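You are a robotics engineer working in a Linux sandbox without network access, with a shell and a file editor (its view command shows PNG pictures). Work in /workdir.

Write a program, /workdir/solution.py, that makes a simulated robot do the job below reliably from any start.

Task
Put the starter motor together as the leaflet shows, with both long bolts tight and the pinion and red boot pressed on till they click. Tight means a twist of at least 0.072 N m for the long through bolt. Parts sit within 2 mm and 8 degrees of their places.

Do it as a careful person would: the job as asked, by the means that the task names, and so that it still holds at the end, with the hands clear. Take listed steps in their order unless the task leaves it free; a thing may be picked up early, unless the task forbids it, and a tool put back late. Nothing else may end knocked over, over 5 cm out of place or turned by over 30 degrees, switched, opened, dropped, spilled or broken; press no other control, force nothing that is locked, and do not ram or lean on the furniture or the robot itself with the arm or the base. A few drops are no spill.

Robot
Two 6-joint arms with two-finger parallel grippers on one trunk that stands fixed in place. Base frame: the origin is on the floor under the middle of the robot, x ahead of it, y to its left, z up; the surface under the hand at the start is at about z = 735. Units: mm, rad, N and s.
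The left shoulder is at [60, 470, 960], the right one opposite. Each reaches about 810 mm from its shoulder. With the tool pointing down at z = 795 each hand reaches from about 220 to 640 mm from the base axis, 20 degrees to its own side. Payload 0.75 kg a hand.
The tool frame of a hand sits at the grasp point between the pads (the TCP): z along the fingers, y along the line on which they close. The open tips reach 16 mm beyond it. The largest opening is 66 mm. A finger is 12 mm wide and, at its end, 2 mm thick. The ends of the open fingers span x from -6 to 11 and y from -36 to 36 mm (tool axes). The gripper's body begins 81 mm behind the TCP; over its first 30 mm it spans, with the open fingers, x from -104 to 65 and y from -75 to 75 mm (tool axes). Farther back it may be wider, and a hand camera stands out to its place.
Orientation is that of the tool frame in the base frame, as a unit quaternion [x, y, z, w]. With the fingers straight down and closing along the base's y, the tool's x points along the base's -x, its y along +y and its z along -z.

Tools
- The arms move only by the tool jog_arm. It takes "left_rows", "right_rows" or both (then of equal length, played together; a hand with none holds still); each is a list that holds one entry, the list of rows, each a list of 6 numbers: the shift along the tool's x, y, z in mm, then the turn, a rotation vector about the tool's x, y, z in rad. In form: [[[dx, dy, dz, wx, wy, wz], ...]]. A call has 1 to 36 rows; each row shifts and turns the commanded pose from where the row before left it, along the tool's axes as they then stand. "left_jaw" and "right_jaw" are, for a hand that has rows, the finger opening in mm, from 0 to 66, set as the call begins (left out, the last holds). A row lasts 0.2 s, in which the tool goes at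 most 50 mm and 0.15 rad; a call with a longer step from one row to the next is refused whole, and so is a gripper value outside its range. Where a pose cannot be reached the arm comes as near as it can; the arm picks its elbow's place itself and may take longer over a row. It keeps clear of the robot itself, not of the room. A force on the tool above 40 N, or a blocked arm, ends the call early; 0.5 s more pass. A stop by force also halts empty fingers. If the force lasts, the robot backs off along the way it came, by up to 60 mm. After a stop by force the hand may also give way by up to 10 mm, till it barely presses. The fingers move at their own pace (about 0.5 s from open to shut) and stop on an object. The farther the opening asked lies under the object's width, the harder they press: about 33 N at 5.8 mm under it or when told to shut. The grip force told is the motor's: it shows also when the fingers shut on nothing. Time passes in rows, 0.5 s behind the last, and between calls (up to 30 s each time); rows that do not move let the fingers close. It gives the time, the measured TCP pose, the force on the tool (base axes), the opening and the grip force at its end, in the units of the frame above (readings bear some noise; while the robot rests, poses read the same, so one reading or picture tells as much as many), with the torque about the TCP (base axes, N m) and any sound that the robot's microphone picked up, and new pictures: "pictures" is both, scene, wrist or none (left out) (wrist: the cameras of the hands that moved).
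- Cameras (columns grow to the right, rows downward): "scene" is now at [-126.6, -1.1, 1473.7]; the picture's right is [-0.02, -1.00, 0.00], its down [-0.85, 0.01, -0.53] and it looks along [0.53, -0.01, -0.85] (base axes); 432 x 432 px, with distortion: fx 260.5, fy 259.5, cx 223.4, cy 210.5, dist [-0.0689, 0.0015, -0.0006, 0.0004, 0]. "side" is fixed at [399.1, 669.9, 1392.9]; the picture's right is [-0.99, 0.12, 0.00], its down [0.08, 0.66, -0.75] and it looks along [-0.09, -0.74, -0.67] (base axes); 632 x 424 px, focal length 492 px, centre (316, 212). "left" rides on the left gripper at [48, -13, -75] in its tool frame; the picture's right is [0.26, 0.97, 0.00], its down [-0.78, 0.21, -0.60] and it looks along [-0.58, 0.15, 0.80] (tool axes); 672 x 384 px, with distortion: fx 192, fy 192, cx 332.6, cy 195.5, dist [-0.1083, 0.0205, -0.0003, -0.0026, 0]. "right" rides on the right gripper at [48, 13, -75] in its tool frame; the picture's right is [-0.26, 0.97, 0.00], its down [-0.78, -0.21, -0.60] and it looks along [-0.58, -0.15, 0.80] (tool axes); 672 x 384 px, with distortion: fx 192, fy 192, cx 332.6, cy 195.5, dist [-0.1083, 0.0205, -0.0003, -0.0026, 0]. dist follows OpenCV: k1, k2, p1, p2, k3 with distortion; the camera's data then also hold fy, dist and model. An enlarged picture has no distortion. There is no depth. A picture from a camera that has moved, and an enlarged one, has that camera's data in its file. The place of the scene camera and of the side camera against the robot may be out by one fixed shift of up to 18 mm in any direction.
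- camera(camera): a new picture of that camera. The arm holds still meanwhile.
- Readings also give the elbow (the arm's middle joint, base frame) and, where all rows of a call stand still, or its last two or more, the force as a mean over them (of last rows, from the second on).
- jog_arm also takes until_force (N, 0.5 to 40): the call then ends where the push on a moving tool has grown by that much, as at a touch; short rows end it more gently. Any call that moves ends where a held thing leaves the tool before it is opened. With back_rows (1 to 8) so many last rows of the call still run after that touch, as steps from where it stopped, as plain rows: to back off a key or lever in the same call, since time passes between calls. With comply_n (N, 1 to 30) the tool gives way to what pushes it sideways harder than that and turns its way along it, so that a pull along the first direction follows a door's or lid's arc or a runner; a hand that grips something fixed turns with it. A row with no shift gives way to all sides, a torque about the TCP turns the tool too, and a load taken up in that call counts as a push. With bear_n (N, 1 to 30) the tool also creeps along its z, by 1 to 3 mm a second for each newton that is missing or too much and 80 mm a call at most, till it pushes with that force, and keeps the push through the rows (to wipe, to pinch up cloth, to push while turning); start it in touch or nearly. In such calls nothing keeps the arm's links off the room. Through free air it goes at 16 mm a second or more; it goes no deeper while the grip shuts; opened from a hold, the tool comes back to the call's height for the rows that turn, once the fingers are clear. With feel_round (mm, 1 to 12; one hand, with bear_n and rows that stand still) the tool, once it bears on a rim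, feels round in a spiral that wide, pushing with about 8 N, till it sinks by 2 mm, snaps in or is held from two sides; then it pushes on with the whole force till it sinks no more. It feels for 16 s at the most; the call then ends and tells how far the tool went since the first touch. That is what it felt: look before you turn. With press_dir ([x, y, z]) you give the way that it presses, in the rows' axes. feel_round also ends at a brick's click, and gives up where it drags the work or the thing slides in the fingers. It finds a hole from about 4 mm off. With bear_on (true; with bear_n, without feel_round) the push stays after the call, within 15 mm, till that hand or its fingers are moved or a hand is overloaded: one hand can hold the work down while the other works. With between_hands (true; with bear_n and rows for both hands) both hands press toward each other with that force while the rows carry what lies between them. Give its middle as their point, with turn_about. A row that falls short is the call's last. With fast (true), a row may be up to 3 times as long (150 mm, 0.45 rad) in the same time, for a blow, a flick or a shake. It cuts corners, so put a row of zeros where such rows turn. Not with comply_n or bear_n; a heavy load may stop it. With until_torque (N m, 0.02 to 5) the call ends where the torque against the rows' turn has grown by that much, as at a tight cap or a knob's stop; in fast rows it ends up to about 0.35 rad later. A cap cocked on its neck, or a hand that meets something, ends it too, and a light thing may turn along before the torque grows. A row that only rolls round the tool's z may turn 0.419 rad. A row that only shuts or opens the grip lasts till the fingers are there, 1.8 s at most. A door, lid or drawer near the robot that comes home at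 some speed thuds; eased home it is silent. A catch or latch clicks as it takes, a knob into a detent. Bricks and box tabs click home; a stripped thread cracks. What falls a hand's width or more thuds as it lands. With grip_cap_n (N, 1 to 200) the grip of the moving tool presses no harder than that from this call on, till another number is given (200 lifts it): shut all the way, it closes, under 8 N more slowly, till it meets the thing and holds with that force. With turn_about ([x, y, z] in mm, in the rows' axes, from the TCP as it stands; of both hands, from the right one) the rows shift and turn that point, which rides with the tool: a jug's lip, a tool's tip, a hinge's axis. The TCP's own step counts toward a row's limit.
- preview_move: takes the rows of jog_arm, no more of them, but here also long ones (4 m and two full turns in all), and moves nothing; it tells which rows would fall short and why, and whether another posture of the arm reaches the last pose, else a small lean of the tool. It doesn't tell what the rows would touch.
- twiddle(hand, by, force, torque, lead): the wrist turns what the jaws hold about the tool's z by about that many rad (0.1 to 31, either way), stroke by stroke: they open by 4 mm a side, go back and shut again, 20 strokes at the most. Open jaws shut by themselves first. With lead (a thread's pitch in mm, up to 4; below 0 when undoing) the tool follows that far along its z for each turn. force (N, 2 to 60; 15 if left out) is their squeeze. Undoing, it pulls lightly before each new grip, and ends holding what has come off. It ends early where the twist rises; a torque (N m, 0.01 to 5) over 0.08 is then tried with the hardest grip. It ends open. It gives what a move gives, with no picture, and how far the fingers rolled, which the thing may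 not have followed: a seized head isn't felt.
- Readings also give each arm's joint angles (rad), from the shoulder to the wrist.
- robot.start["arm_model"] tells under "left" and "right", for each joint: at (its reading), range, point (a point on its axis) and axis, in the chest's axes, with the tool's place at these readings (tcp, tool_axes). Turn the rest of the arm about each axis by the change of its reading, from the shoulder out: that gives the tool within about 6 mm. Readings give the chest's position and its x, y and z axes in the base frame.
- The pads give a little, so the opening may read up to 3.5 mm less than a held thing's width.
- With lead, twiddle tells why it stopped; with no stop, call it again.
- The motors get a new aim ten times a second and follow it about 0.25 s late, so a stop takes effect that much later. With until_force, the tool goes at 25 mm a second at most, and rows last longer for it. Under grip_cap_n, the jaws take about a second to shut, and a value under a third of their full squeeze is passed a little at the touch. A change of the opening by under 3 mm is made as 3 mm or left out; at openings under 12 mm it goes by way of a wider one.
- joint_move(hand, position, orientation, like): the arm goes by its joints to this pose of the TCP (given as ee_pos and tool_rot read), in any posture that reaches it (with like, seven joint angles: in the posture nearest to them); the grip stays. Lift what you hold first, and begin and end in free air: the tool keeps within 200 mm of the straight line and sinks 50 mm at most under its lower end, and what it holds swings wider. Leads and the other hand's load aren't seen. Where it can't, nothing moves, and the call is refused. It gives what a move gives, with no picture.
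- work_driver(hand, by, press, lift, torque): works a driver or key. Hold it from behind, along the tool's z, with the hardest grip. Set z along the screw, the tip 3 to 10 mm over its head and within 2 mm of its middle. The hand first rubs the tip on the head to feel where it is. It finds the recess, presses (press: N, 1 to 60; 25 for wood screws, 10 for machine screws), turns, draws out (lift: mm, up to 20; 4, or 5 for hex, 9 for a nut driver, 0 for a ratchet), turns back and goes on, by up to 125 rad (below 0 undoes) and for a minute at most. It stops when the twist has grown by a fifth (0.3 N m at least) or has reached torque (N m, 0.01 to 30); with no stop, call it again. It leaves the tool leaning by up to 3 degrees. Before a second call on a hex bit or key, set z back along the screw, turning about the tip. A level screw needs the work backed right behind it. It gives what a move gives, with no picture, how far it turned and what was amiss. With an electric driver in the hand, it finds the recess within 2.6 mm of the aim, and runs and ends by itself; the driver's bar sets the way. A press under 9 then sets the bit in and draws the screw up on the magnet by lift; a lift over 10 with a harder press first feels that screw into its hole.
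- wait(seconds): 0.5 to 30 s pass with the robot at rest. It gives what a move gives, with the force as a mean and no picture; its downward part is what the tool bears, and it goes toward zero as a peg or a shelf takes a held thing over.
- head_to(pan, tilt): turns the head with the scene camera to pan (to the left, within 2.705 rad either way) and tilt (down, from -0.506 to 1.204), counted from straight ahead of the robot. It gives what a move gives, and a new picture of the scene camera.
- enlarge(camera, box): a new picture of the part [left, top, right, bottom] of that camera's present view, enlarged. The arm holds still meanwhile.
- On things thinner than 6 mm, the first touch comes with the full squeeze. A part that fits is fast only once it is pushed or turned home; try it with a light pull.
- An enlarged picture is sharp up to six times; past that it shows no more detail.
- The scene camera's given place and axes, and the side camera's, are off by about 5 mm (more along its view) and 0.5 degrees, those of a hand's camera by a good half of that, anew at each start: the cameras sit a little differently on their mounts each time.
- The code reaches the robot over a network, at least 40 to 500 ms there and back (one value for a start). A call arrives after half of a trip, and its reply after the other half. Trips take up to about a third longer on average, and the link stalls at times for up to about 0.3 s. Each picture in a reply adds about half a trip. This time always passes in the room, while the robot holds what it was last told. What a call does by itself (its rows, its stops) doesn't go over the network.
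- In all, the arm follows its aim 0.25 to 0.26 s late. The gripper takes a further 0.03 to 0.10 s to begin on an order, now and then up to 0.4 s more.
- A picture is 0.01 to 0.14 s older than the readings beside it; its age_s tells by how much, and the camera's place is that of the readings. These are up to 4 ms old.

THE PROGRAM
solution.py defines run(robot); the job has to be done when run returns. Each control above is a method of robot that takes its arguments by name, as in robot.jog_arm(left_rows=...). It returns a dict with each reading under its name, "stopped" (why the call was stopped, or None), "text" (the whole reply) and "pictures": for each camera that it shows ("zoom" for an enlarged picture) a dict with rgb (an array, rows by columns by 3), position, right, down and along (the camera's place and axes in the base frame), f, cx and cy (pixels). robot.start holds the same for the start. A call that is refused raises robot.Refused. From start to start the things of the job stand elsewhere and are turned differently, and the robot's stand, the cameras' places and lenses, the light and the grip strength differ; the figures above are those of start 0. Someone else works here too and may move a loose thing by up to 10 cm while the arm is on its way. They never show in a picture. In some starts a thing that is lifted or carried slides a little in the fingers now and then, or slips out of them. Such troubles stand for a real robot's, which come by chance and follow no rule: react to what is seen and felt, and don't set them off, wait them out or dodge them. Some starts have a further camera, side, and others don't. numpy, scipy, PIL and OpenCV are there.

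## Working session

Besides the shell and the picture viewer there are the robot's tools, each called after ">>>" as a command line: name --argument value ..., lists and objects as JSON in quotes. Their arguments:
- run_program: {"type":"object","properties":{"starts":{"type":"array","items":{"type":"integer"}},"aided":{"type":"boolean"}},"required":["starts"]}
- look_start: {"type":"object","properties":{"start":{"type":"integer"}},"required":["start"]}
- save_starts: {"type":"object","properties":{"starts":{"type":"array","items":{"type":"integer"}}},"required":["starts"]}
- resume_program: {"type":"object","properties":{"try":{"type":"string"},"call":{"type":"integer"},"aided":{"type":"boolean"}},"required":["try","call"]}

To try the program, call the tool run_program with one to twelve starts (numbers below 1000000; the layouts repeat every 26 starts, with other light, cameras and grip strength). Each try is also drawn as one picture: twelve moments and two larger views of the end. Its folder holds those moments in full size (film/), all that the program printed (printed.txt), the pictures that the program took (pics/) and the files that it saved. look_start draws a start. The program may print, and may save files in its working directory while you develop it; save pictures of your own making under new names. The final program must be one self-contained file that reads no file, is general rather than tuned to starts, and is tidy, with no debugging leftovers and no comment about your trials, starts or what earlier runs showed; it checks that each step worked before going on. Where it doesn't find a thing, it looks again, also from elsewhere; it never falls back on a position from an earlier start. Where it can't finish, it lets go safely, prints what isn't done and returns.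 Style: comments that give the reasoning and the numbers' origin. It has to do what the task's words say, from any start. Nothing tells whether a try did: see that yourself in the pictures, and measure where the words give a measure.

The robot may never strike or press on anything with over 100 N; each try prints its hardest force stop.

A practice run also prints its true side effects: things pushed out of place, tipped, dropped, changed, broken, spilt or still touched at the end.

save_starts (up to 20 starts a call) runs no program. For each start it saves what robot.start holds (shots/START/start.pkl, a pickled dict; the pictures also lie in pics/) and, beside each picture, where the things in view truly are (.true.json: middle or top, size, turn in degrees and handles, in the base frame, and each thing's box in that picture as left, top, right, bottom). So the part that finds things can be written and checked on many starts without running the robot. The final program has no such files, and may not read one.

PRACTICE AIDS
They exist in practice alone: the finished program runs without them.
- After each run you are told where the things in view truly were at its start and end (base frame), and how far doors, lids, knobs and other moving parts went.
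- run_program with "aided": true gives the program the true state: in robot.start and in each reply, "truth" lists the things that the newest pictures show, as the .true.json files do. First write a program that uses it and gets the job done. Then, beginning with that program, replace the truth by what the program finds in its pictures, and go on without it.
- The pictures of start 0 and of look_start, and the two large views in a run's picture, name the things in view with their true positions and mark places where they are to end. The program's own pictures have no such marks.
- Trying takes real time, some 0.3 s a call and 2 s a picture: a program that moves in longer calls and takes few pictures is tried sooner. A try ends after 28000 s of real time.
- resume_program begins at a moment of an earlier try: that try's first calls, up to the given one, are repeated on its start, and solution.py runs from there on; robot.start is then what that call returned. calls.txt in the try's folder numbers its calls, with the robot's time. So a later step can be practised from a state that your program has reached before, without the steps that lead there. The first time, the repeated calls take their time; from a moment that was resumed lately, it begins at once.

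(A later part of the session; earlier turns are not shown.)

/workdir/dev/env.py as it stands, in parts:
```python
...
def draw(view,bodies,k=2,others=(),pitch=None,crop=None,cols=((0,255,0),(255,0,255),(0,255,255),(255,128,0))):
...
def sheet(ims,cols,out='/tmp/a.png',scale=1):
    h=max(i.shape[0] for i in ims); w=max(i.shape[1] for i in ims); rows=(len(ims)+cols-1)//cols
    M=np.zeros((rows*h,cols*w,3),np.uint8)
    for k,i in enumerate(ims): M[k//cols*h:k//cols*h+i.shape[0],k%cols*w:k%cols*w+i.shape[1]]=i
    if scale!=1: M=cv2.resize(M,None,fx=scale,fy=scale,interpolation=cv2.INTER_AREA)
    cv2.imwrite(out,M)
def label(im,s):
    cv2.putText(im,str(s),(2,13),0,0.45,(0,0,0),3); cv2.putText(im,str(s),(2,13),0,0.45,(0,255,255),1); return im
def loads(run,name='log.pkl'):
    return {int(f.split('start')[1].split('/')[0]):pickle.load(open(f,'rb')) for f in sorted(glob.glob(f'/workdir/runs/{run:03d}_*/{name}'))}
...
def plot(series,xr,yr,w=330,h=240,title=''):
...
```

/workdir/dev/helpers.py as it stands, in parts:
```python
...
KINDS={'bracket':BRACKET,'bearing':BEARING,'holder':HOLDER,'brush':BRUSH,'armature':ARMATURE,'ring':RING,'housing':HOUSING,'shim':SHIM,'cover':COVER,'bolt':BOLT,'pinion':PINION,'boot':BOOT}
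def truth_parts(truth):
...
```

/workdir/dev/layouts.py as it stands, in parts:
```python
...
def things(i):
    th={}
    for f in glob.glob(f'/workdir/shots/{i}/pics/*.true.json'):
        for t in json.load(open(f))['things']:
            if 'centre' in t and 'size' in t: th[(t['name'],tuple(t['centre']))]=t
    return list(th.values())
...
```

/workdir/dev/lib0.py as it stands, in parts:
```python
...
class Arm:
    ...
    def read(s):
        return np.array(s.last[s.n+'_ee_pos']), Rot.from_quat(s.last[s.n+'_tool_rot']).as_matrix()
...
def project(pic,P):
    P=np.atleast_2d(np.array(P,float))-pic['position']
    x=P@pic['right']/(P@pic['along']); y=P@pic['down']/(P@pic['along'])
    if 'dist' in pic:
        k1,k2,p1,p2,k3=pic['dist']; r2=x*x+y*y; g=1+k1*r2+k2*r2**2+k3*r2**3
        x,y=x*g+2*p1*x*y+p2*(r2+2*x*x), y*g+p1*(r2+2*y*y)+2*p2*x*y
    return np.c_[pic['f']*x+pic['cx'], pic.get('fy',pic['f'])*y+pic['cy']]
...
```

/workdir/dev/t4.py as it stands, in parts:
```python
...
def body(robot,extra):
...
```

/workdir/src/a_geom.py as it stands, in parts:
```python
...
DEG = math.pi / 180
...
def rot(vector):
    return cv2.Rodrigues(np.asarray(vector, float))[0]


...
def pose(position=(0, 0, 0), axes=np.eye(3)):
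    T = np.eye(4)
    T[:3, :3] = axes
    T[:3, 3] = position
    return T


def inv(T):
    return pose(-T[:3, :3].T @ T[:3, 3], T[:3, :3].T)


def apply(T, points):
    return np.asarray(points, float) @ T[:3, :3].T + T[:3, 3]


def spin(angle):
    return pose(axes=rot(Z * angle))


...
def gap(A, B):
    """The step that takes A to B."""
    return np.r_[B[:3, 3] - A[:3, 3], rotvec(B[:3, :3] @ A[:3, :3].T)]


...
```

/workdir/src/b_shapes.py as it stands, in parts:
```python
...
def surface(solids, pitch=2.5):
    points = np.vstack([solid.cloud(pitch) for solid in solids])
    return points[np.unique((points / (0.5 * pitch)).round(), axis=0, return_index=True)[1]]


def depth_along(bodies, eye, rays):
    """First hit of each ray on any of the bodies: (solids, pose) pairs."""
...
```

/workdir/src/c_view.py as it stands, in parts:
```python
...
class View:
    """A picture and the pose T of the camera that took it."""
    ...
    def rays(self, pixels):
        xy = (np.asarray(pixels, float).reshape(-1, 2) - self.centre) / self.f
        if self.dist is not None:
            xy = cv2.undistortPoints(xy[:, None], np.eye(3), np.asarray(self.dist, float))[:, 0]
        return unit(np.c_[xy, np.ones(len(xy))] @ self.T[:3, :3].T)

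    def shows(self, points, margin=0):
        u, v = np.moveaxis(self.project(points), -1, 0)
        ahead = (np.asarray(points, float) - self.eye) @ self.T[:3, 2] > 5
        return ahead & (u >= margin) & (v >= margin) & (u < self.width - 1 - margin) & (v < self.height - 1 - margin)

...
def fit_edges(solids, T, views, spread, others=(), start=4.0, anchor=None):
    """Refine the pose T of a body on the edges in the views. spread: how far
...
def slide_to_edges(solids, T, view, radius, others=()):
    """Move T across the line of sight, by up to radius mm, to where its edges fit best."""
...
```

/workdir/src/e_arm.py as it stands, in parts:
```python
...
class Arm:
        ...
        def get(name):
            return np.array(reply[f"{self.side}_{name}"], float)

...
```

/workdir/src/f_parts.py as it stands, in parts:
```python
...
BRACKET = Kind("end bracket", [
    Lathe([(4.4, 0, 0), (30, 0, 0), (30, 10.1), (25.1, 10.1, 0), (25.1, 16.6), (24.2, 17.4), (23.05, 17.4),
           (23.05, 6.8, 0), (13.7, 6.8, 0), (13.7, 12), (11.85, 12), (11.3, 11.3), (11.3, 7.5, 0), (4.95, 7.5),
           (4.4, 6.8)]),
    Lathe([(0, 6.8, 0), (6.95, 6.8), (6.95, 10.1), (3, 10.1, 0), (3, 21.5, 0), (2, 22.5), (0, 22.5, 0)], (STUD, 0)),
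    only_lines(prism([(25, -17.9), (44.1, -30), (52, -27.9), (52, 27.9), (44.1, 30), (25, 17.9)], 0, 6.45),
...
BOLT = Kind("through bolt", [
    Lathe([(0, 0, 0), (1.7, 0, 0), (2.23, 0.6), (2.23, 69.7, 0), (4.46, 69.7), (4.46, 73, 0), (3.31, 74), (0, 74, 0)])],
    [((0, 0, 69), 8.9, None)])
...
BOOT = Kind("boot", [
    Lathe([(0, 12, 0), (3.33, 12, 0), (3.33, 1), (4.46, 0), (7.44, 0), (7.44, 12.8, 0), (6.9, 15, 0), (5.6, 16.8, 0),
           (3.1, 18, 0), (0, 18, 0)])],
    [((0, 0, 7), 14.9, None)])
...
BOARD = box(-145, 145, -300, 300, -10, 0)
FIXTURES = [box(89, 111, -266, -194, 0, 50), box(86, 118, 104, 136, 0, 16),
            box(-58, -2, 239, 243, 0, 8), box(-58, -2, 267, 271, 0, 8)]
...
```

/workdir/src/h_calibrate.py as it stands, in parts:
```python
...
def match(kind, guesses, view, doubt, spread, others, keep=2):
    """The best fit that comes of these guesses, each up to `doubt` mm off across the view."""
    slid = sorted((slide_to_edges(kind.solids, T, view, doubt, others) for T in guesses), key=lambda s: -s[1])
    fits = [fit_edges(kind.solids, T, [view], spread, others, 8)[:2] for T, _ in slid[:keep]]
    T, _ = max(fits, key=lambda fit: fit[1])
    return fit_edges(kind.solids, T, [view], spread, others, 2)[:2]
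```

```bash
cd /workdir; cat dev/build.sh dev/helpers.py dev/env.py dev/layouts.py dev/t4.py
```

```text
#!/bin/bash
# build.sh [test file]  : solution.py = src parts (+ dev helpers + test)
cd /workdir
if [ -z "$1" ]; then cat src/[a-z]_*.py > solution.py; else cat src/[a-y]_*.py dev/helpers.py "$1" > solution.py; fi
python3 -m py_compile solution.py && rm -rf __pycache__


# ---- dev helpers
import pickle, time, traceback
np.set_printoptions(precision=2,suppress=True,linewidth=170)
LOG=[]
def slim(r): return {k:v for k,v in r.items() if k not in('pictures','text','truth')}
def pack(pic): return {**pic,'rgb':cv2.imencode('.png',pic['rgb'])[1]}
def save(robot,name='log.pkl',**kw):
    pickle.dump(dict(start=dict(robot.start),log=LOG,**kw),open(name,'wb'))
KINDS={'bracket':BRACKET,'bearing':BEARING,'holder':HOLDER,'brush':BRUSH,'armature':ARMATURE,'ring':RING,'housing':HOUSING,'shim':SHIM,'cover':COVER,'bolt':BOLT,'pinion':PINION,'boot':BOOT}
def truth_parts(truth):
    out=[]
    for t in truth:
        k=KINDS.get(t['name'].split()[-1])
        if k:
            p=Part(k); p.T=pose(t['centre'])@spin((t['yaw']+90)*DEG)@pose(-k.middle); p.truth=t
            if k is BRACKET: p.T=pose([*t['centre'][:2],745])@spin((t['yaw']+90)*DEG)
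            out.append(p)
    return out
"""exec all src parts into this namespace"""
import glob, pickle, sys, os, time
for _f in sorted(glob.glob('/workdir/src/[a-y]_*.py')):
    exec(compile(open(_f).read(), _f, 'exec'))
np.set_printoptions(precision=2,suppress=True,linewidth=170)
def load(run,name='log.pkl'):
    return pickle.load(open(glob.glob(f'/workdir/runs/{run:03d}_*/{name}')[0],'rb'))
def draw(view,bodies,k=2,others=(),pitch=None,crop=None,cols=((0,255,0),(255,0,255),(0,255,255),(255,128,0))):
    im=cv2.resize(view.rgb[...,::-1],None,fx=k,fy=k,interpolation=cv2.INTER_CUBIC)
    allp=[]
    for i,(solids,T) in enumerate(bodies):
        p,t=visible_edges(solids,T,view,pitch or 4/view.scale(T[:3,3]),[b for j,b in enumerate(bodies) if j!=i]+list(others))
        px=(view.project(apply(T,p))+0.5)*k-0.5; allp.append(px)
        for u,v in px: cv2.circle(im,(int(u*16),int(v*16)),10,cols[i%len(cols)],-1,cv2.LINE_AA,4)
    if crop is not None and len(allp[0]):
        c=(allp[0].min(0)+allp[0].max(0))/2
        return cv2.getRectSubPix(im,crop,(float(int(c[0])),float(int(c[1]))))
    return im
def sheet(ims,cols,out='/tmp/a.png',scale=1):
    h=max(i.shape[0] for i in ims); w=max(i.shape[1] for i in ims); rows=(len(ims)+cols-1)//cols
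    M=np.zeros((rows*h,cols*w,3),np.uint8)
    for k,i in enumerate(ims): M[k//cols*h:k//cols*h+i.shape[0],k%cols*w:k%cols*w+i.shape[1]]=i
    if scale!=1: M=cv2.resize(M,None,fx=scale,fy=scale,interpolation=cv2.INTER_AREA)
    cv2.imwrite(out,M)
def label(im,s):
    cv2.putText(im,str(s),(2,13),0,0.45,(0,0,0),3); cv2.putText(im,str(s),(2,13),0,0.45,(0,255,255),1); return im
def loads(run,name='log.pkl'):
    return {int(f.split('start')[1].split('/')[0]):pickle.load(open(f,'rb')) for f in sorted(glob.glob(f'/workdir/runs/{run:03d}_*/{name}'))}
PAL=[(255,0,0),(0,160,0),(0,0,255),(200,0,200),(0,160,200),(90,90,90),(200,160,0),(0,0,0)]
def plot(series,xr,yr,w=330,h=240,title=''):
    im=np.full((h,w,3),255,np.uint8); f=lambda x,y:(int((x-xr[0])/(xr[1]-xr[0])*w),int(h-(y-yr[0])/(yr[1]-yr[0])*h))
    def ticks(r):
        s=10**np.floor(np.log10((r[1]-r[0])/3)); s*=[1,2,5][int(np.searchsorted([2,5],(r[1]-r[0])/3/s,'right'))]; return np.arange(np.ceil(r[0]/s),r[1]/s)*s
    for x in ticks(xr): cv2.line(im,f(x,yr[0]),f(x,yr[1]),(215,)*3); cv2.putText(im,'%g'%x,(f(x,0)[0],h-3),0,.33,(0,0,0))
    for y in ticks(yr): cv2.line(im,f(xr[0],y),f(xr[1],y),(215,)*3); cv2.putText(im,'%g'%y,(1,f(0,y)[1]),0,.33,(0,0,0))
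    for k,s in enumerate(series):
        for x,y in s: cv2.circle(im,f(x,y),2,PAL[k%8],-1)
    cv2.putText(im,title,(30,12),0,.4,(0,0,0)); cv2.rectangle(im,(0,0),(w-1,h-1),(0,0,0)); return im
import pickle, numpy as np, cv2, json, glob
def things(i):
    th={}
    for f in glob.glob(f'/workdir/shots/{i}/pics/*.true.json'):
        for t in json.load(open(f))['things']:
            if 'centre' in t and 'size' in t: th[(t['name'],tuple(t['centre']))]=t
    return list(th.values())
if __name__=='__main__':
  S=0.42
  tiles=[]
  for i in range(26):
    im=np.full((int(520*S),int(900*S),3),255,np.uint8)
    def px(p): return (int((450-p[1])*S),int((680-p[0])*S))
    for t in sorted(things(i),key=lambda t:-t['size'][0]*t['size'][1]):
        c=np.array(t['centre'][:2]); a=np.radians(t.get('yaw',0)); sx,sy,sz=t['size']
        if t.get('tilt',0)>60: sx=sz
        R=np.array([[np.cos(a),-np.sin(a)],[np.sin(a),np.cos(a)]])
        pts=np.array([px(c+R@[x*sx/2,y*sy/2]) for x,y in((1,1),(1,-1),(-1,-1),(-1,1))])
        n=t['name']
        col={'boot':(0,0,255),'pinion':(255,0,0),'armature':(0,128,255),'housing':(0,0,0),'cover':(0,160,0),'brush':(200,0,200)}.get(n.split()[-1],(150,150,150))
        if col==(150,150,150): cv2.polylines(im,[pts],True,col,1)
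        else: cv2.fillPoly(im,[pts],col)
        if t.get('tilt',0) not in (0,) and 'boot' not in n: cv2.putText(im,str(t.get('tilt')),px(c+[-25,0]),0,0.35,(0,0,255))
    for sy in (470,-470): cv2.circle(im,px([60,sy]),int(600*S),(200,220,200),1)
    cv2.putText(im,str(i),(2,14),0,0.5,(0,0,0)); cv2.rectangle(im,(0,0),im.shape[1::-1],(0,0,0))
    tiles.append(im)
  tiles+= [tiles[0]*0]*2
  cv2.imwrite('/tmp/a.png',np.vstack([np.hstack(tiles[k:k+4]) for k in range(0,28,4)]))
def run(robot):
    extra={}
    try: body(robot,extra)
    except Exception: traceback.print_exc()
    save(robot,**extra)
def body(robot,extra):
    t0=time.process_time()
    arms=[Arm(robot,s) for s in('left','right')]; room=Room()
    for A in arms: room.park(A)
    r=robot.camera(camera='scene'); truth=r['truth']; extra['truth']=truth
    LOG.append(dict(tag='scene',pic=pack(r['pictures']['scene']))); sv=View(r['pictures']['scene'])
    px=sv.project([[x,y,735] for x in(215,670) for y in(-490,490)]); lo,hi=px.min(0),px.max(0)
    for v in np.linspace(lo[1]-12,hi[1]-72,2):
        for u in np.linspace(lo[0],hi[0]-72,5):
            LOG.append(dict(tag='tile',box=(u,v),pic=pack(robot.enlarge(camera='scene',box=[int(u),int(v),int(u)+72,int(v)+72])['pictures']['zoom'])))
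    room.parts=truth_parts(truth); B=[p for p in room.parts if p.kind is BRACKET][0]; room.board=B.T@pose([-27,0,0])
    for A in arms:
        look=A.look
        def logged(points,A=A,tag='cal',**kw):
            frame=zoom_frame(View(A.lens,A.tool@A.mount),points); pic=robot.enlarge(camera=A.side,box=frame)['pictures']['zoom']; v=A.view_of(pic)
            LOG.append(dict(tag=tag,arm=A.side,pic=pack(pic),T=v.T,tool=v.tool,q=v.q,w=A.width,**kw)); return v
        A.look=logged
        S=calibrate(A,room,B)
        res=np.array([gap(B.T,A.true_pose(q)@A.mount@T) for q,T in S])
        print(A.side[0],len(S),'res %.2f %.2f'%(np.abs(res[:,:3]).max(),np.abs(res[:,3:]).max()/DEG),end=' ')
        extra[A.side]=dict(errors=A.errors,mount=A.mount)
        # settle test
        _,T=next(room.viewpoints(A,B.centre,50,[0],range(0,55,5)))
        room.travel(A,T); out=[]; P=np.array([3.5,0,20.])
        for k in range(4):
            G=pose([np.cos(k*2)*3,np.sin(k*2)*3,-12])@T; A.go(G); e0=apply(A.tool,P)-apply(G,P); t=A.reply['clock']
            A.settle(G,P); t=A.reply['clock']-t; e1=apply(A.tool,P)-apply(G,P); A.go(up(-5)@G); e2=apply(A.tool,P)-apply(up(-5)@G,P)
            LOG.append(dict(tag='settle',e=np.array([e0,e1,e2]),t=t,d=np.linalg.norm(wrist_of(G)-A.shoulder),rad=unit((G[:3,3]-A.shoulder)*[1,1,0]),drift=A.drift)); A.go(T)
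        mine=[p for p in room.parts if p is not B and (p.centre[1]>0)==(A.side=='left')]
        for p in sorted(mine,key=lambda p:abs(p.centre[1])):
            top=p.centre+Z*p.kind.height/2
            _,T=next(room.viewpoints(A,top,45,[0,-30,30,-60,60],[12,17,22,27,32,37,42,47,7]),(0,None))
            if T is None: print('no view',p.kind.name); continue
            room.travel(A,T)
            logged(ball(p.centre,max(p.kind.radius,p.kind.height/2)+14),tag='part',truth=p.truth)
        room.park(A)
    print('cpu %.0f'%(time.process_time()-t0),'t',A.reply['clock'])
```

```bash
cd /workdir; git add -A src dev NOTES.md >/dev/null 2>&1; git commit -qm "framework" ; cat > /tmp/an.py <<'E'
exec(open('/workdir/dev/env.py').read())
R=loads(18)
rows=[]
for s,d in R.items():
    for l in d['log']:
        if l['tag']=='settle':
            rad=l['rad']; tan=np.cross(Z,rad)
            rows.append([s,l['d'],l['t'],*[e@a for e in l['e'] for a in (rad,tan,Z)]])
rows=np.array(rows)
print(rows[:,1:].mean(0)); print(rows[:,1:].std(0)); print(np.abs(rows[:,3:]).max(0))
print(rows[:24])
E
python3 /tmp/an.py
```

```text
[533.28   3.41  -0.11   0.02   0.08  -0.     0.04  -0.04  -0.1    0.04   0.21]
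[25.83  2.2   0.8   0.63  1.05  0.55  0.32  0.55  0.82  0.42  1.35]
[1.98 1.42 3.46 1.91 1.18 1.39 2.07 1.14 5.12]
[[ 13.   577.31   6.3    0.44   1.08   1.97  -1.29   0.93  -0.35   0.07  -0.51   1.29]
 [ 13.   572.65   6.3    0.79   1.21   1.81   0.34   0.42  -1.39   1.98   0.13   5.12]
 [ 13.   576.37   6.1    0.51   0.06   1.65  -1.2    0.37   0.47  -0.61   0.28   0.2 ]
 [ 13.   577.93   1.6   -0.87   1.29   0.41   0.04   0.44  -0.17  -1.38   0.67  -4.17]
 [ 13.   529.29   4.7    0.67   0.84   3.46  -0.11   0.43  -0.05  -0.38   0.77   1.26]
 [ 13.   527.79   5.    -0.29   1.01   0.94   0.16  -0.2    0.04  -0.07  -0.06  -0.45]
 [ 13.   524.05   1.5   -0.77   0.06   1.16   0.04   0.28   0.37  -0.52   0.18  -1.56]
 [ 13.   528.67   0.     0.45   0.01  -0.84   0.45   0.01  -0.84   0.4    0.09   0.76]
 [ 18.   525.51   2.9    0.53  -0.73   0.9   -0.04   0.35   0.43   0.84   0.32   3.51]
 [ 18.   520.69   6.     1.68   0.37   1.25   0.62   0.52  -0.75  -0.83   0.1   -2.05]
 [ 18.   524.     4.5   -0.88   0.13  -0.79  -0.33  -0.04  -0.65  -0.95   0.72  -1.08]
 [ 18.   526.06   4.4    1.56   0.4    0.49  -0.07  -0.21  -0.07   0.16   0.26   0.2 ]
 [ 18.   547.4    3.     0.51   0.4    1.54   0.12   0.04   0.    -0.86   0.1   -0.37]
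 [ 18.   547.34   6.    -1.29  -0.39   0.78  -0.05  -0.55   0.29  -1.22  -0.07  -1.53]
 [ 18.   542.77   6.1    0.02  -0.75  -1.86  -0.28  -0.25  -0.26   0.77  -0.03   0.35]
 [ 18.   546.64   4.6    0.17  -0.82   1.41  -0.22  -0.37   0.88  -0.72  -0.51  -0.02]
 [ 20.   551.45   0.    -0.09   0.02  -0.73  -0.09   0.02  -0.73  -0.06  -0.01   0.61]
 [ 20.   547.03   1.4   -0.72   0.17   0.33   0.2    0.34   0.05  -0.25   0.17  -0.68]
 [ 20.   551.09   2.9    0.75  -0.14   0.46   0.42  -0.19   0.07  -0.83  -0.76  -2.05]
 [ 20.   552.12   0.    -0.34   0.32   0.89  -0.34   0.32   0.89  -0.62   0.3   -0.22]
 [ 20.   507.6    5.7    0.29  -0.44   0.24   0.36  -0.47   0.34  -1.36   0.59  -0.85]
 [ 20.   507.19   5.7    0.66  -0.16   1.32   0.22   0.15   1.23  -0.23  -0.42   2.14]
 [ 20.   502.8    1.4   -0.43   1.12   0.08   0.04  -0.32   0.18  -0.31   0.97   0.65]
 [ 20.   506.86   5.6   -1.06  -0.44  -0.44   1.07  -0.03   1.02  -0.62  -0.06   1.44]]bash: git: command not found
```

View /workdir/start0/pics/000_scene.png

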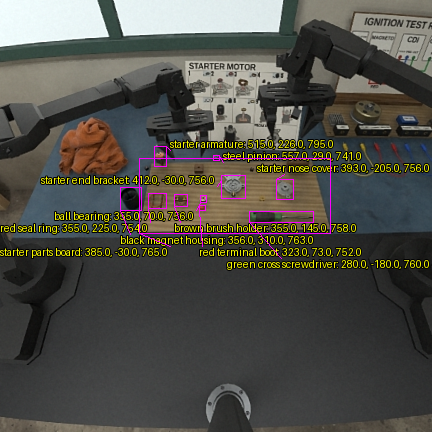

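```bash
cd /workdir; cat > dev/sc.py <<'E'
exec(open('/workdir/dev/env.py').read())
def unpack(p): return {**p,'rgb':cv2.imdecode(p['rgb'],1)}
def tiles(d): return [View(unpack(l['pic'])) for l in d['log'] if l['tag']=='tile']
def full(d): return [View(unpack(l['pic'])) for l in d['log'] if l['tag']=='scene'][0]
def ortho(views,z,x0=200,x1=720,y0=-480,y1=480,s=1.5):
    xs=np.arange(x1,x0,-1/s); ys=np.arange(y1,y0,-1/s)
    P=np.stack([*np.meshgrid(xs,ys,indexing='ij'),np.full((len(xs),len(ys)),z)],-1)
    out=np.zeros(P.shape,np.uint8)
    for v in views:
        px=v.project(P).astype(np.float32); m=v.shows(P,1)
        out[m]=cv2.remap(v.rgb,px[...,0],px[...,1],cv2.INTER_LINEAR)[m]
    return out
E
cat > /tmp/an.py <<'E'
exec(open('/workdir/dev/sc.py').read())
R=loads(18)
print({k:v for k,v in R[9]['log'][1]['pic'].items() if k!='rgb'}, tiles(R[9])[0].rgb.shape)
sheet([ortho(tiles(R[s]),745)[...,::-1] for s in (9,8)],1)
E
rm -f /tmp/a.png; python3 /tmp/an.py
```

```text
{'position': array([-129.1,    2.2, 1471.4]), 'right': array([ 0.03, -1.  ,  0.  ]), 'down': array([-0.86, -0.02, -0.51]), 'along': array([ 0.51,  0.01, -0.86]), 'f': 1263.1, 'cx': 747.7, 'cy': 476.9, 'age_s': 0.052} (432, 432, 3)
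```

View /tmp/a.png

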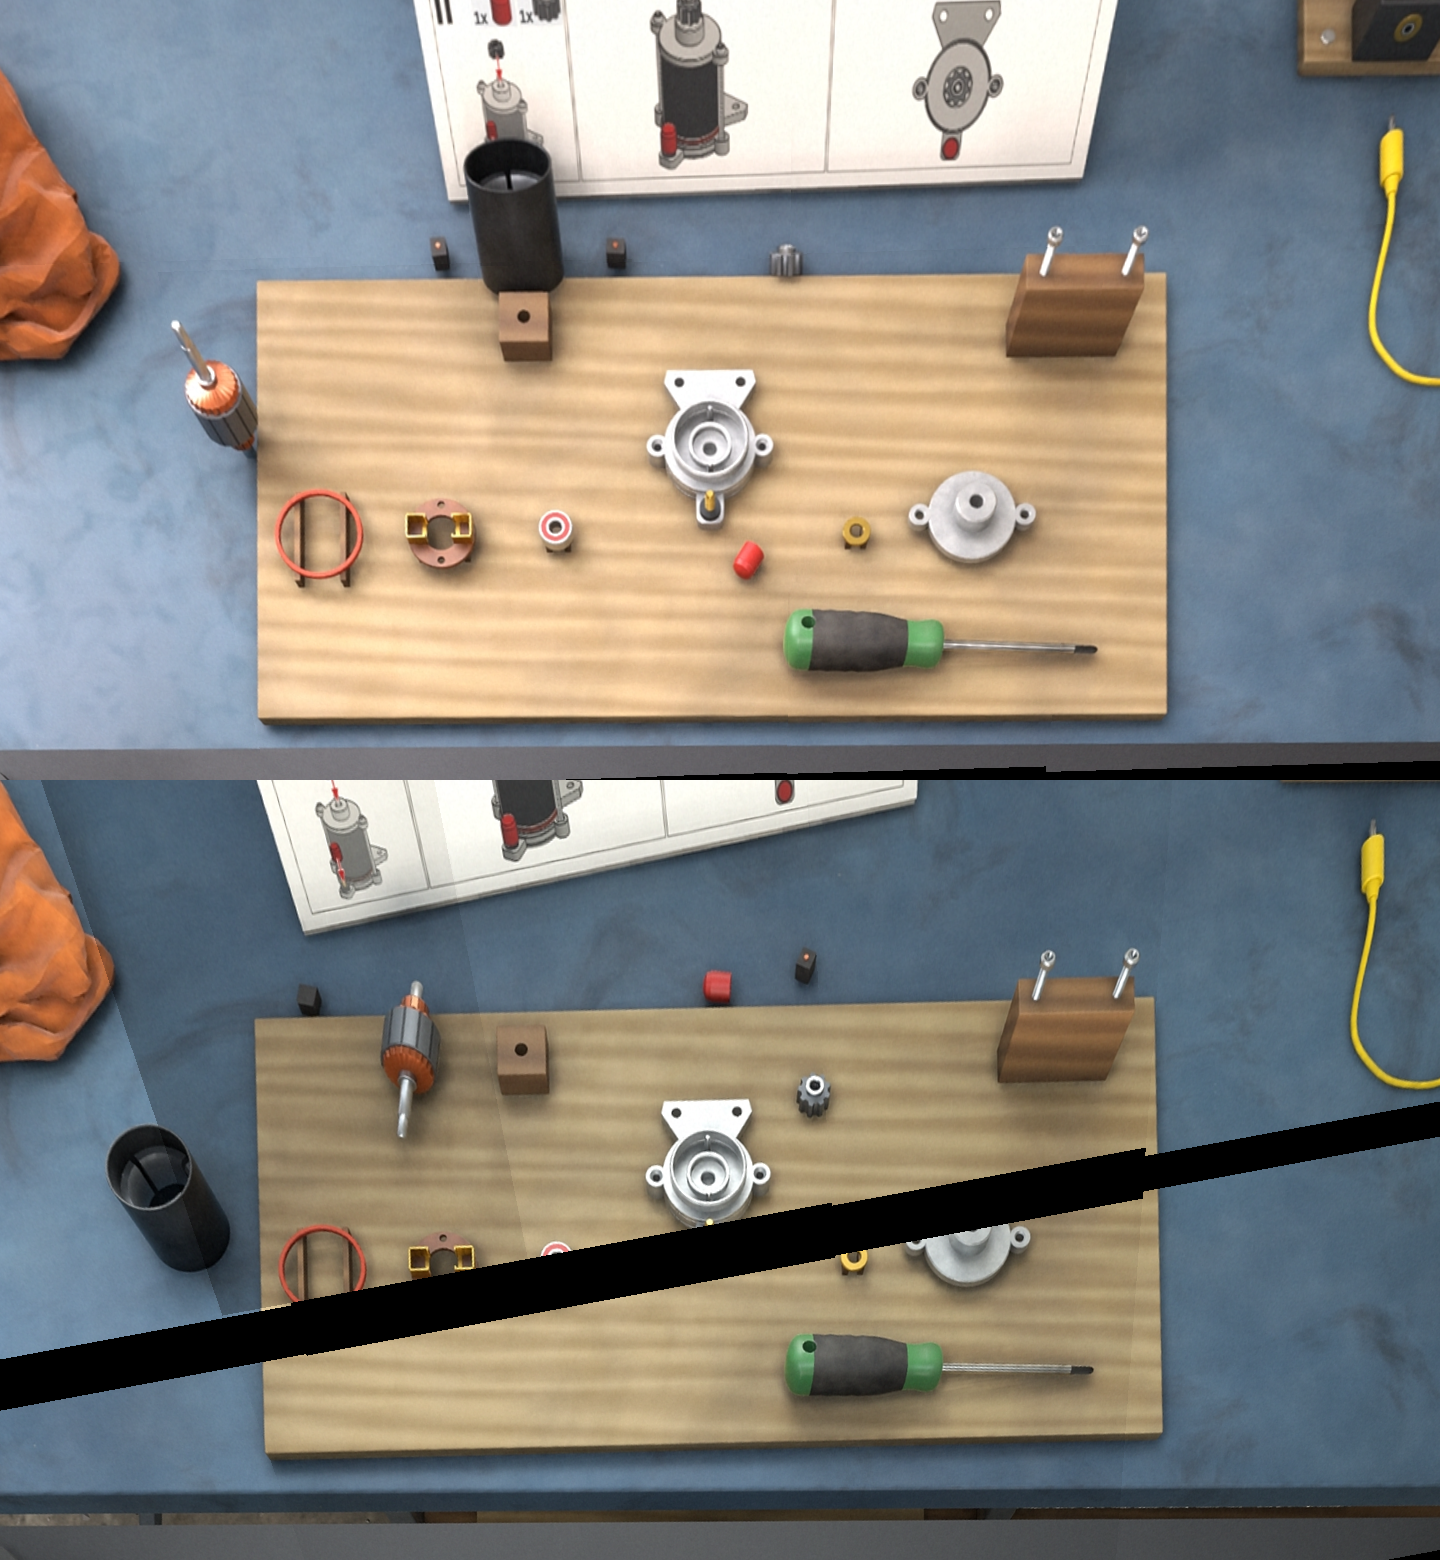

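```bash
cd /workdir; cat > /tmp/an.py <<'E'
exec(open('/workdir/dev/sc.py').read())
R=loads(18); R.update(loads(16))
print([ (t['name'],t.get('tilt'),t.get('yaw')) for t in R[8]['truth']])
print([t for t in R[8]['truth'] if 'leaf' in t['name'] or 'armat' in t['name']])
sheet([label(ortho(tiles(R[s]),745,s=0.75)[...,::-1].copy(),s) for s in (1,3,7,13,18,20,24)],2)
E
rm -f /tmp/a.png; python3 /tmp/an.py
```

```text
[('starter end bracket', 0, -89.0), ('ball bearing', 0, -89.0), ('brown brush holder', 0, -89.0), ('carbon brush', 0, 66.0), ('carbon brush', 90, -13.0), ('starter armature', 90, 176.0), ('red seal ring', 0, -89.0), ('black magnet housing', 0, -45.0), ('brass shim', 0, -89.0), ('starter nose cover', 0, -89.0), ('long through bolt', 0, -89.0), ('long through bolt', 0, -89.0), ('steel pinion', 0, 176.0), ('red terminal boot', 90, -6.0), ('yellow patch lead', None, None), ('red patch lead', None, None)]
[{'name': 'starter armature', 'centre': [510.0, 210.0, 762.0], 'size': [35.0, 35.0, 100.0], 'yaw': 176.0, 'tilt': 90, 'foot_top_z': [745.0, 780.0]}]
```

View /tmp/a.png

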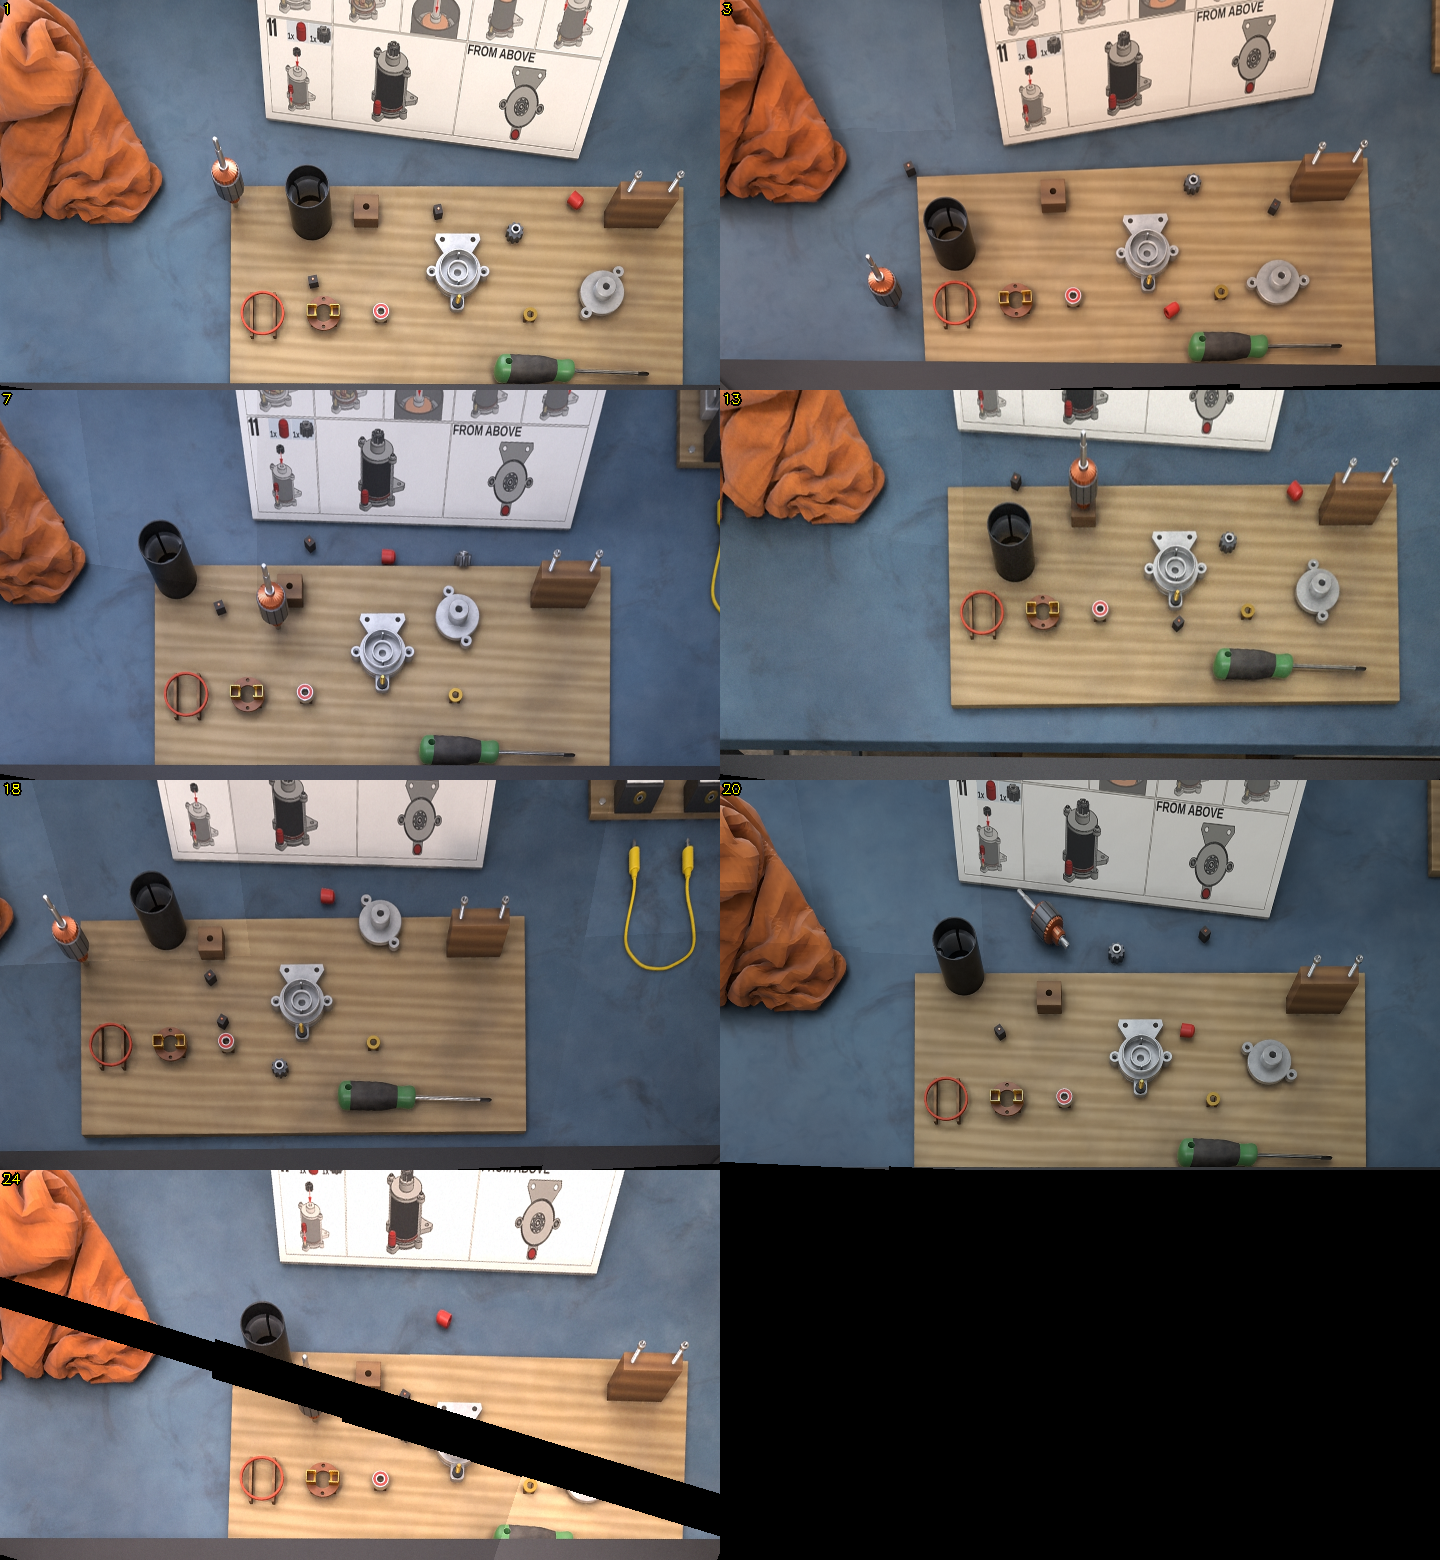

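```bash
cd /workdir; cat >> dev/sc.py <<'E'
exec(open('/workdir/dev/helpers.py').read())
def mosaic(views,s=1.5):
    eye=views[0].eye; x1,y1=720,500
    f=s*(eye[2]-745)
    rgb=ortho(views,745,x0=200,x1=x1,y0=-y1,y1=y1,s=s)
    return View(dict(rgb=rgb,f=f,cx=(y1-eye[1])*s,cy=(x1-eye[0])*s),pose(eye,np.c_[-Y,-X,-Z]))
def true_parts(truth):
    out=truth_parts(truth)
    for p in out:
        t=p.truth
        if t.get('tilt'):
            p.T=pose(t['centre'])@spin((t['yaw'])*DEG)@pose(axes=rot(Y*t['tilt']*DEG))@pose(-p.kind.middle)
    return out
def silhouette(view,body):
    px=view.project(apply(body[1],surface(body[0],6))); lo=np.maximum(px.min(0)-2,0).astype(int); hi=np.minimum(px.max(0)+3,[view.width,view.height]).astype(int)
    g=np.stack(np.meshgrid(np.arange(lo[0],hi[0]),np.arange(lo[1],hi[1])),-1).reshape(-1,2)
    return g[np.isfinite(depth_along([body],view.eye,view.rays(g)))]
E
cat > /tmp/an.py <<'E'
exec(open('/workdir/dev/sc.py').read())
R=loads(18); R.update(loads(16))
S={}
for s in (1,3,7,9,13,18,20,8,24):
    v=mosaic(tiles(R[s])); P=true_parts(R[s]['truth']); B=P[0]
    T,sh=match(BRACKET,[B.T],v,30,[20,20,.1,1e-3,1e-3,.05],[]) if s not in(8,24) else (None,0)
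    T,_=slide_to_edges([BOARD],B.T@pose([-27,0,0]),v,30)
    T,sh,cov=fit_edges([BOARD],T,[v],[20,20,15,.01,.01,.05],start=12)
    g=gap(B.T@pose([-27,0,0]),T); v.T=B.T@pose([-27,0,0])@inv(T)@v.T
    px=silhouette(v,([BOARD],B.T@pose([-27,0,0])))[::50]; wood=np.median(v.rgb[px[:,1],px[:,0]],0)
    print(s,'board',g[:3],g[3:]/DEG,round(sh,2),'wood',wood,end=' ')
    out=[]
    for p in P:
        if p.truth.get('tilt'): continue
        T,sh=match(p.kind,[p.T],v,4,[2,2,.1,1e-3,1e-3,.05],[(FIXTURES,B.T@pose([-27,0,0]))])
        out.append('%s %.1f %.2f'%(p.kind.name.split()[-1][:4],np.linalg.norm(gap(p.T,T)[:3]),sh))
        px=silhouette(v,(p.kind.solids,T)); c=v.rgb[px[:,1],px[:,0]].astype(float)
        if p.kind is BOLT: c=c[:len(c)//3]
        if (c.sum(1)>0).all(): S.setdefault(p.kind.name,[]).append(np.log((c+8)/(wood+8)))
    print(', '.join(out))
    p=[p for p in P if p.kind is BOOT][0]; u=v.project(p.centre).astype(int); S.setdefault('boot',[]).append(np.log((v.rgb[u[1]-7:u[1]+7,u[0]-7:u[0]+7].reshape(-1,3)+8.)/(wood+8)))
    for n,(x,y) in dict(bench=(600,-350),wood=(B.T[0,3]-100,B.T[1,3]+100),block=(B.T[0,3]+70,B.T[1,3]-230)).items():
        u=v.project([x,y,745+(n=='block')*20]).astype(int); S.setdefault(n,[]).append(np.log((v.rgb[u[1]-20:u[1]+20,u[0]-20:u[0]+20].reshape(-1,3)+8.)/(wood+8)))
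ims=[]
for n,L in S.items():
    ims.append(plot([np.c_[c[:,0]-c[:,1],c[:,1]-c[:,2]][np.random.permutation(len(c))[:70]] for c in L],(-.9,1.7),(-1,1.3),240,200,n))
    ims.append(plot([np.c_[c[:,0]-c[:,2],c.mean(1)][np.random.permutation(len(c))[:70]] for c in L],(-1.6,1.7),(-2.6,1.2),240,200,'lum vs r-b'))
sheet(ims,6)
E
rm -f /tmp/a.png; python3 /tmp/an.py
```

```text
1 board [-10.66   2.74   3.99] [-0.24  0.12 -0.3 ] 0.64 wood [183. 153. 116.] brac 1.3 0.56, bear 0.9 0.67, hold 0.3 0.52, brus 1.2 0.65, brus 0.9 0.67, arma 0.5 0.57, ring 0.8 0.72, hous 0.8 0.51, shim 0.5 0.73, cove 0.3 0.60, bolt 1.3 0.63, bolt 1.9 0.61, pini 1.2 0.36
3 board [13.13 -0.81  2.09] [ 0.43 -0.93 -0.27] 0.5 wood [169. 131.  93.] brac 0.5 0.57, bear 3.0 0.65, hold 1.7 0.52, brus 2.0 0.63, brus 1.0 0.67, arma 2.1 0.57, ring 3.1 0.67, hous 2.2 0.52, shim 1.9 0.72, cove 2.4 0.60, bolt 3.1 0.63, bolt 2.8 0.62, pini 1.9 0.37
7 board [-1.5   0.93  9.  ] [ 0.02 -0.29 -0.16] 0.64 wood [155. 134. 111.] brac 1.2 0.54, bear 0.9 0.65, hold 0.2 0.50, brus 1.0 0.58, brus 0.6 0.65, arma 0.1 0.56, ring 0.7 0.70, hous 0.8 0.49, shim 0.1 0.75, cove 0.5 0.60, bolt 1.6 0.55, bolt 1.6 0.59
9 board [ -0.95 -13.33   7.86] [-0.49  0.05  0.06] 0.67 wood [219. 183. 141.] brac 1.2 0.50, bear 1.0 0.61, hold 0.2 0.47, brus 1.2 0.60, arma 0.4 0.56, ring 0.8 0.66, shim 0.4 0.72, cove 0.2 0.55, bolt 1.2 0.65, bolt 1.3 0.57
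13 board [ 9.33 -0.95 -0.72] [ 0.45  0.   -0.15] 0.66 wood [164. 141. 106.] brac 1.1 0.55, bear 1.0 0.62, hold 0.8 0.49, brus 0.8 0.60, brus 1.2 0.57, arma 1.0 0.52, ring 1.2 0.68, hous 0.9 0.48, shim 0.5 0.69, cove 0.7 0.56, bolt 1.6 0.64, bolt 1.7 0.63, pini 1.2 0.34
18 board [14.44  7.78 -8.74] [-0.3   0.22  0.36] 0.65 wood [139. 114.  88.] brac 1.2 0.56, bear 1.1 0.65, hold 0.5 0.51, brus 0.7 0.64, brus 0.9 0.62, arma 0.8 0.54, ring 1.0 0.69, hous 0.6 0.47, shim 0.2 0.75, cove 0.6 0.61, bolt 1.5 0.55, bolt 1.6 0.58, pini 0.7 0.37
20 board [-16.73   1.05   1.91] [-0.11  0.65 -0.01] 0.66 wood [139. 121.  93.] brac 1.1 0.56, bear 0.9 0.67, hold 0.4 0.54, brus 0.9 0.61, brus 0.9 0.63, ring 1.0 0.71, hous 1.0 0.50, shim 0.2 0.75, cove 0.4 0.61, bolt 1.6 0.62, bolt 1.6 0.60, pini 0.9 0.38
8 board [ 8.02 -7.57 -0.58] [-0.18 -0.14  0.22] 0.67 wood [159. 140. 107.] brac 1.3 0.48, bear 2.0 0.16, hold 1.5 0.31, brus 0.8 0.58, ring 1.8 0.51, hous 1.4 0.53, shim 5.6 0.36, cove 0.2 0.34, bolt 1.0 0.62, bolt 1.0 0.62, pini 0.5 0.34
24 board [2.49 1.35 6.81] [-0.53 -0.07 -0.74] 0.55 wood [214. 168. 122.] brac 1.0 0.13, bear 0.7 0.64, hold 1.3 0.53, brus 0.8 0.39, brus 3.7 0.00, arma 1.1 0.16, ring 1.1 0.70, hous 2.3 0.43, shim 0.6 0.68, cove 2.9 0.08, bolt 2.4 0.63, bolt 3.1 0.61, pini 8.9 0.03
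```

View /tmp/a.png

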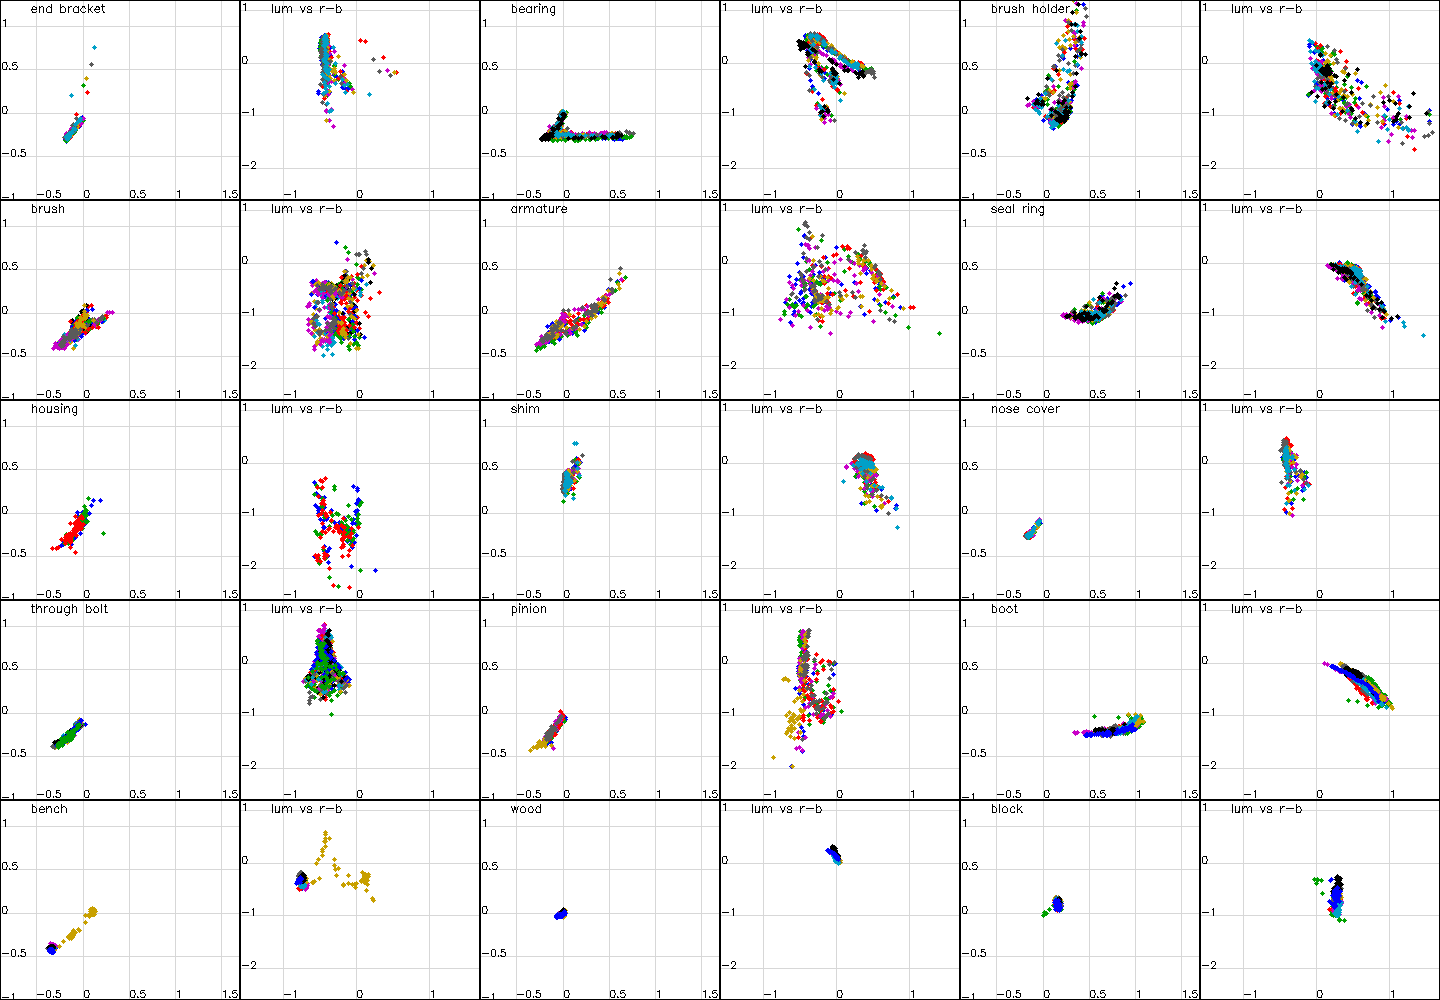

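```bash
cd /workdir; cat > /tmp/an.py <<'E'
exec(open('/workdir/dev/sc.py').read())
R=loads(18); R.update(loads(16))
from layouts import things
ims=[]
for s in (9,):
    d=R[s]; P=true_parts(d['truth']); B=P[0]; board=B.T@pose([-27,0,0])
    for l in d['log']:
        if l['tag']=='part' and l['truth']['name'].split()[-1] in('bearing','holder','ring','shim','bolt'):
            v=View(unpack(l['pic']),l['T']); k=KINDS[l['truth']['name'].split()[-1]]
            ims.append(draw(v,[(FIXTURES,board)],1))
for s in (1,3,7,9,20): print(s,[(t['centre'],t['size'],t['yaw']) for t in things(s) if 'leaf' in t['name']])
sheet(ims,2)
E
rm -f /tmp/a.png; PYTHONPATH=dev python3 /tmp/an.py; grep -ho '"name": "[^"]*"' shots/[0-3]/pics/*.true.json | sort | uniq -c
```

```text
     16 "name": "ball bearing"
     16 "name": "black magnet housing"
     16 "name": "brass shim"
     16 "name": "brown brush holder"
     32 "name": "carbon brush"
      8 "name": "green cross screwdriver"
     32 "name": "long through bolt"
     16 "name": "red seal ring"
     16 "name": "red terminal boot"
     16 "name": "starter armature"
     16 "name": "starter end bracket"
      8 "name": "starter leaflet"
     16 "name": "starter nose cover"
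     16 "name": "starter parts board"
     16 "name": "steel pinion"Traceback (most recent call last):
  File "/tmp/an.py", line 1, in <module>
    exec(open('/workdir/dev/sc.py').read())
    ~~~~^^^^^^^^^^^^^^^^^^^^^^^^^^^^^^^^^^^
  File "<string>", line 1, in <module>
  File "<string>", line 4, in <module>
  File "/workdir/src/a_geom.py", line 5, in <module>
    import cv2
ModuleNotFoundError: No module named 'cv2'
```

View /tmp/a.png

```text
The path /tmp/a.png does not exist. Please provide a valid path.
```

```bash
cd /workdir; sed -i "s#^exec(open('/workdir/dev/env.py').read())#exec(open('/workdir/dev/env.py').read()); sys.path.append('/workdir/dev')#" dev/sc.py; rm -f /tmp/a.png; python3 /tmp/an.py
```

```text
1 [([643.0, -96.0, 868.0], [420.0, 193.0, 265.0], -97.0)]
3 [([643.0, -86.0, 868.0], [420.0, 193.0, 265.0], -80.0)]
7 []
9 []
20 []
```

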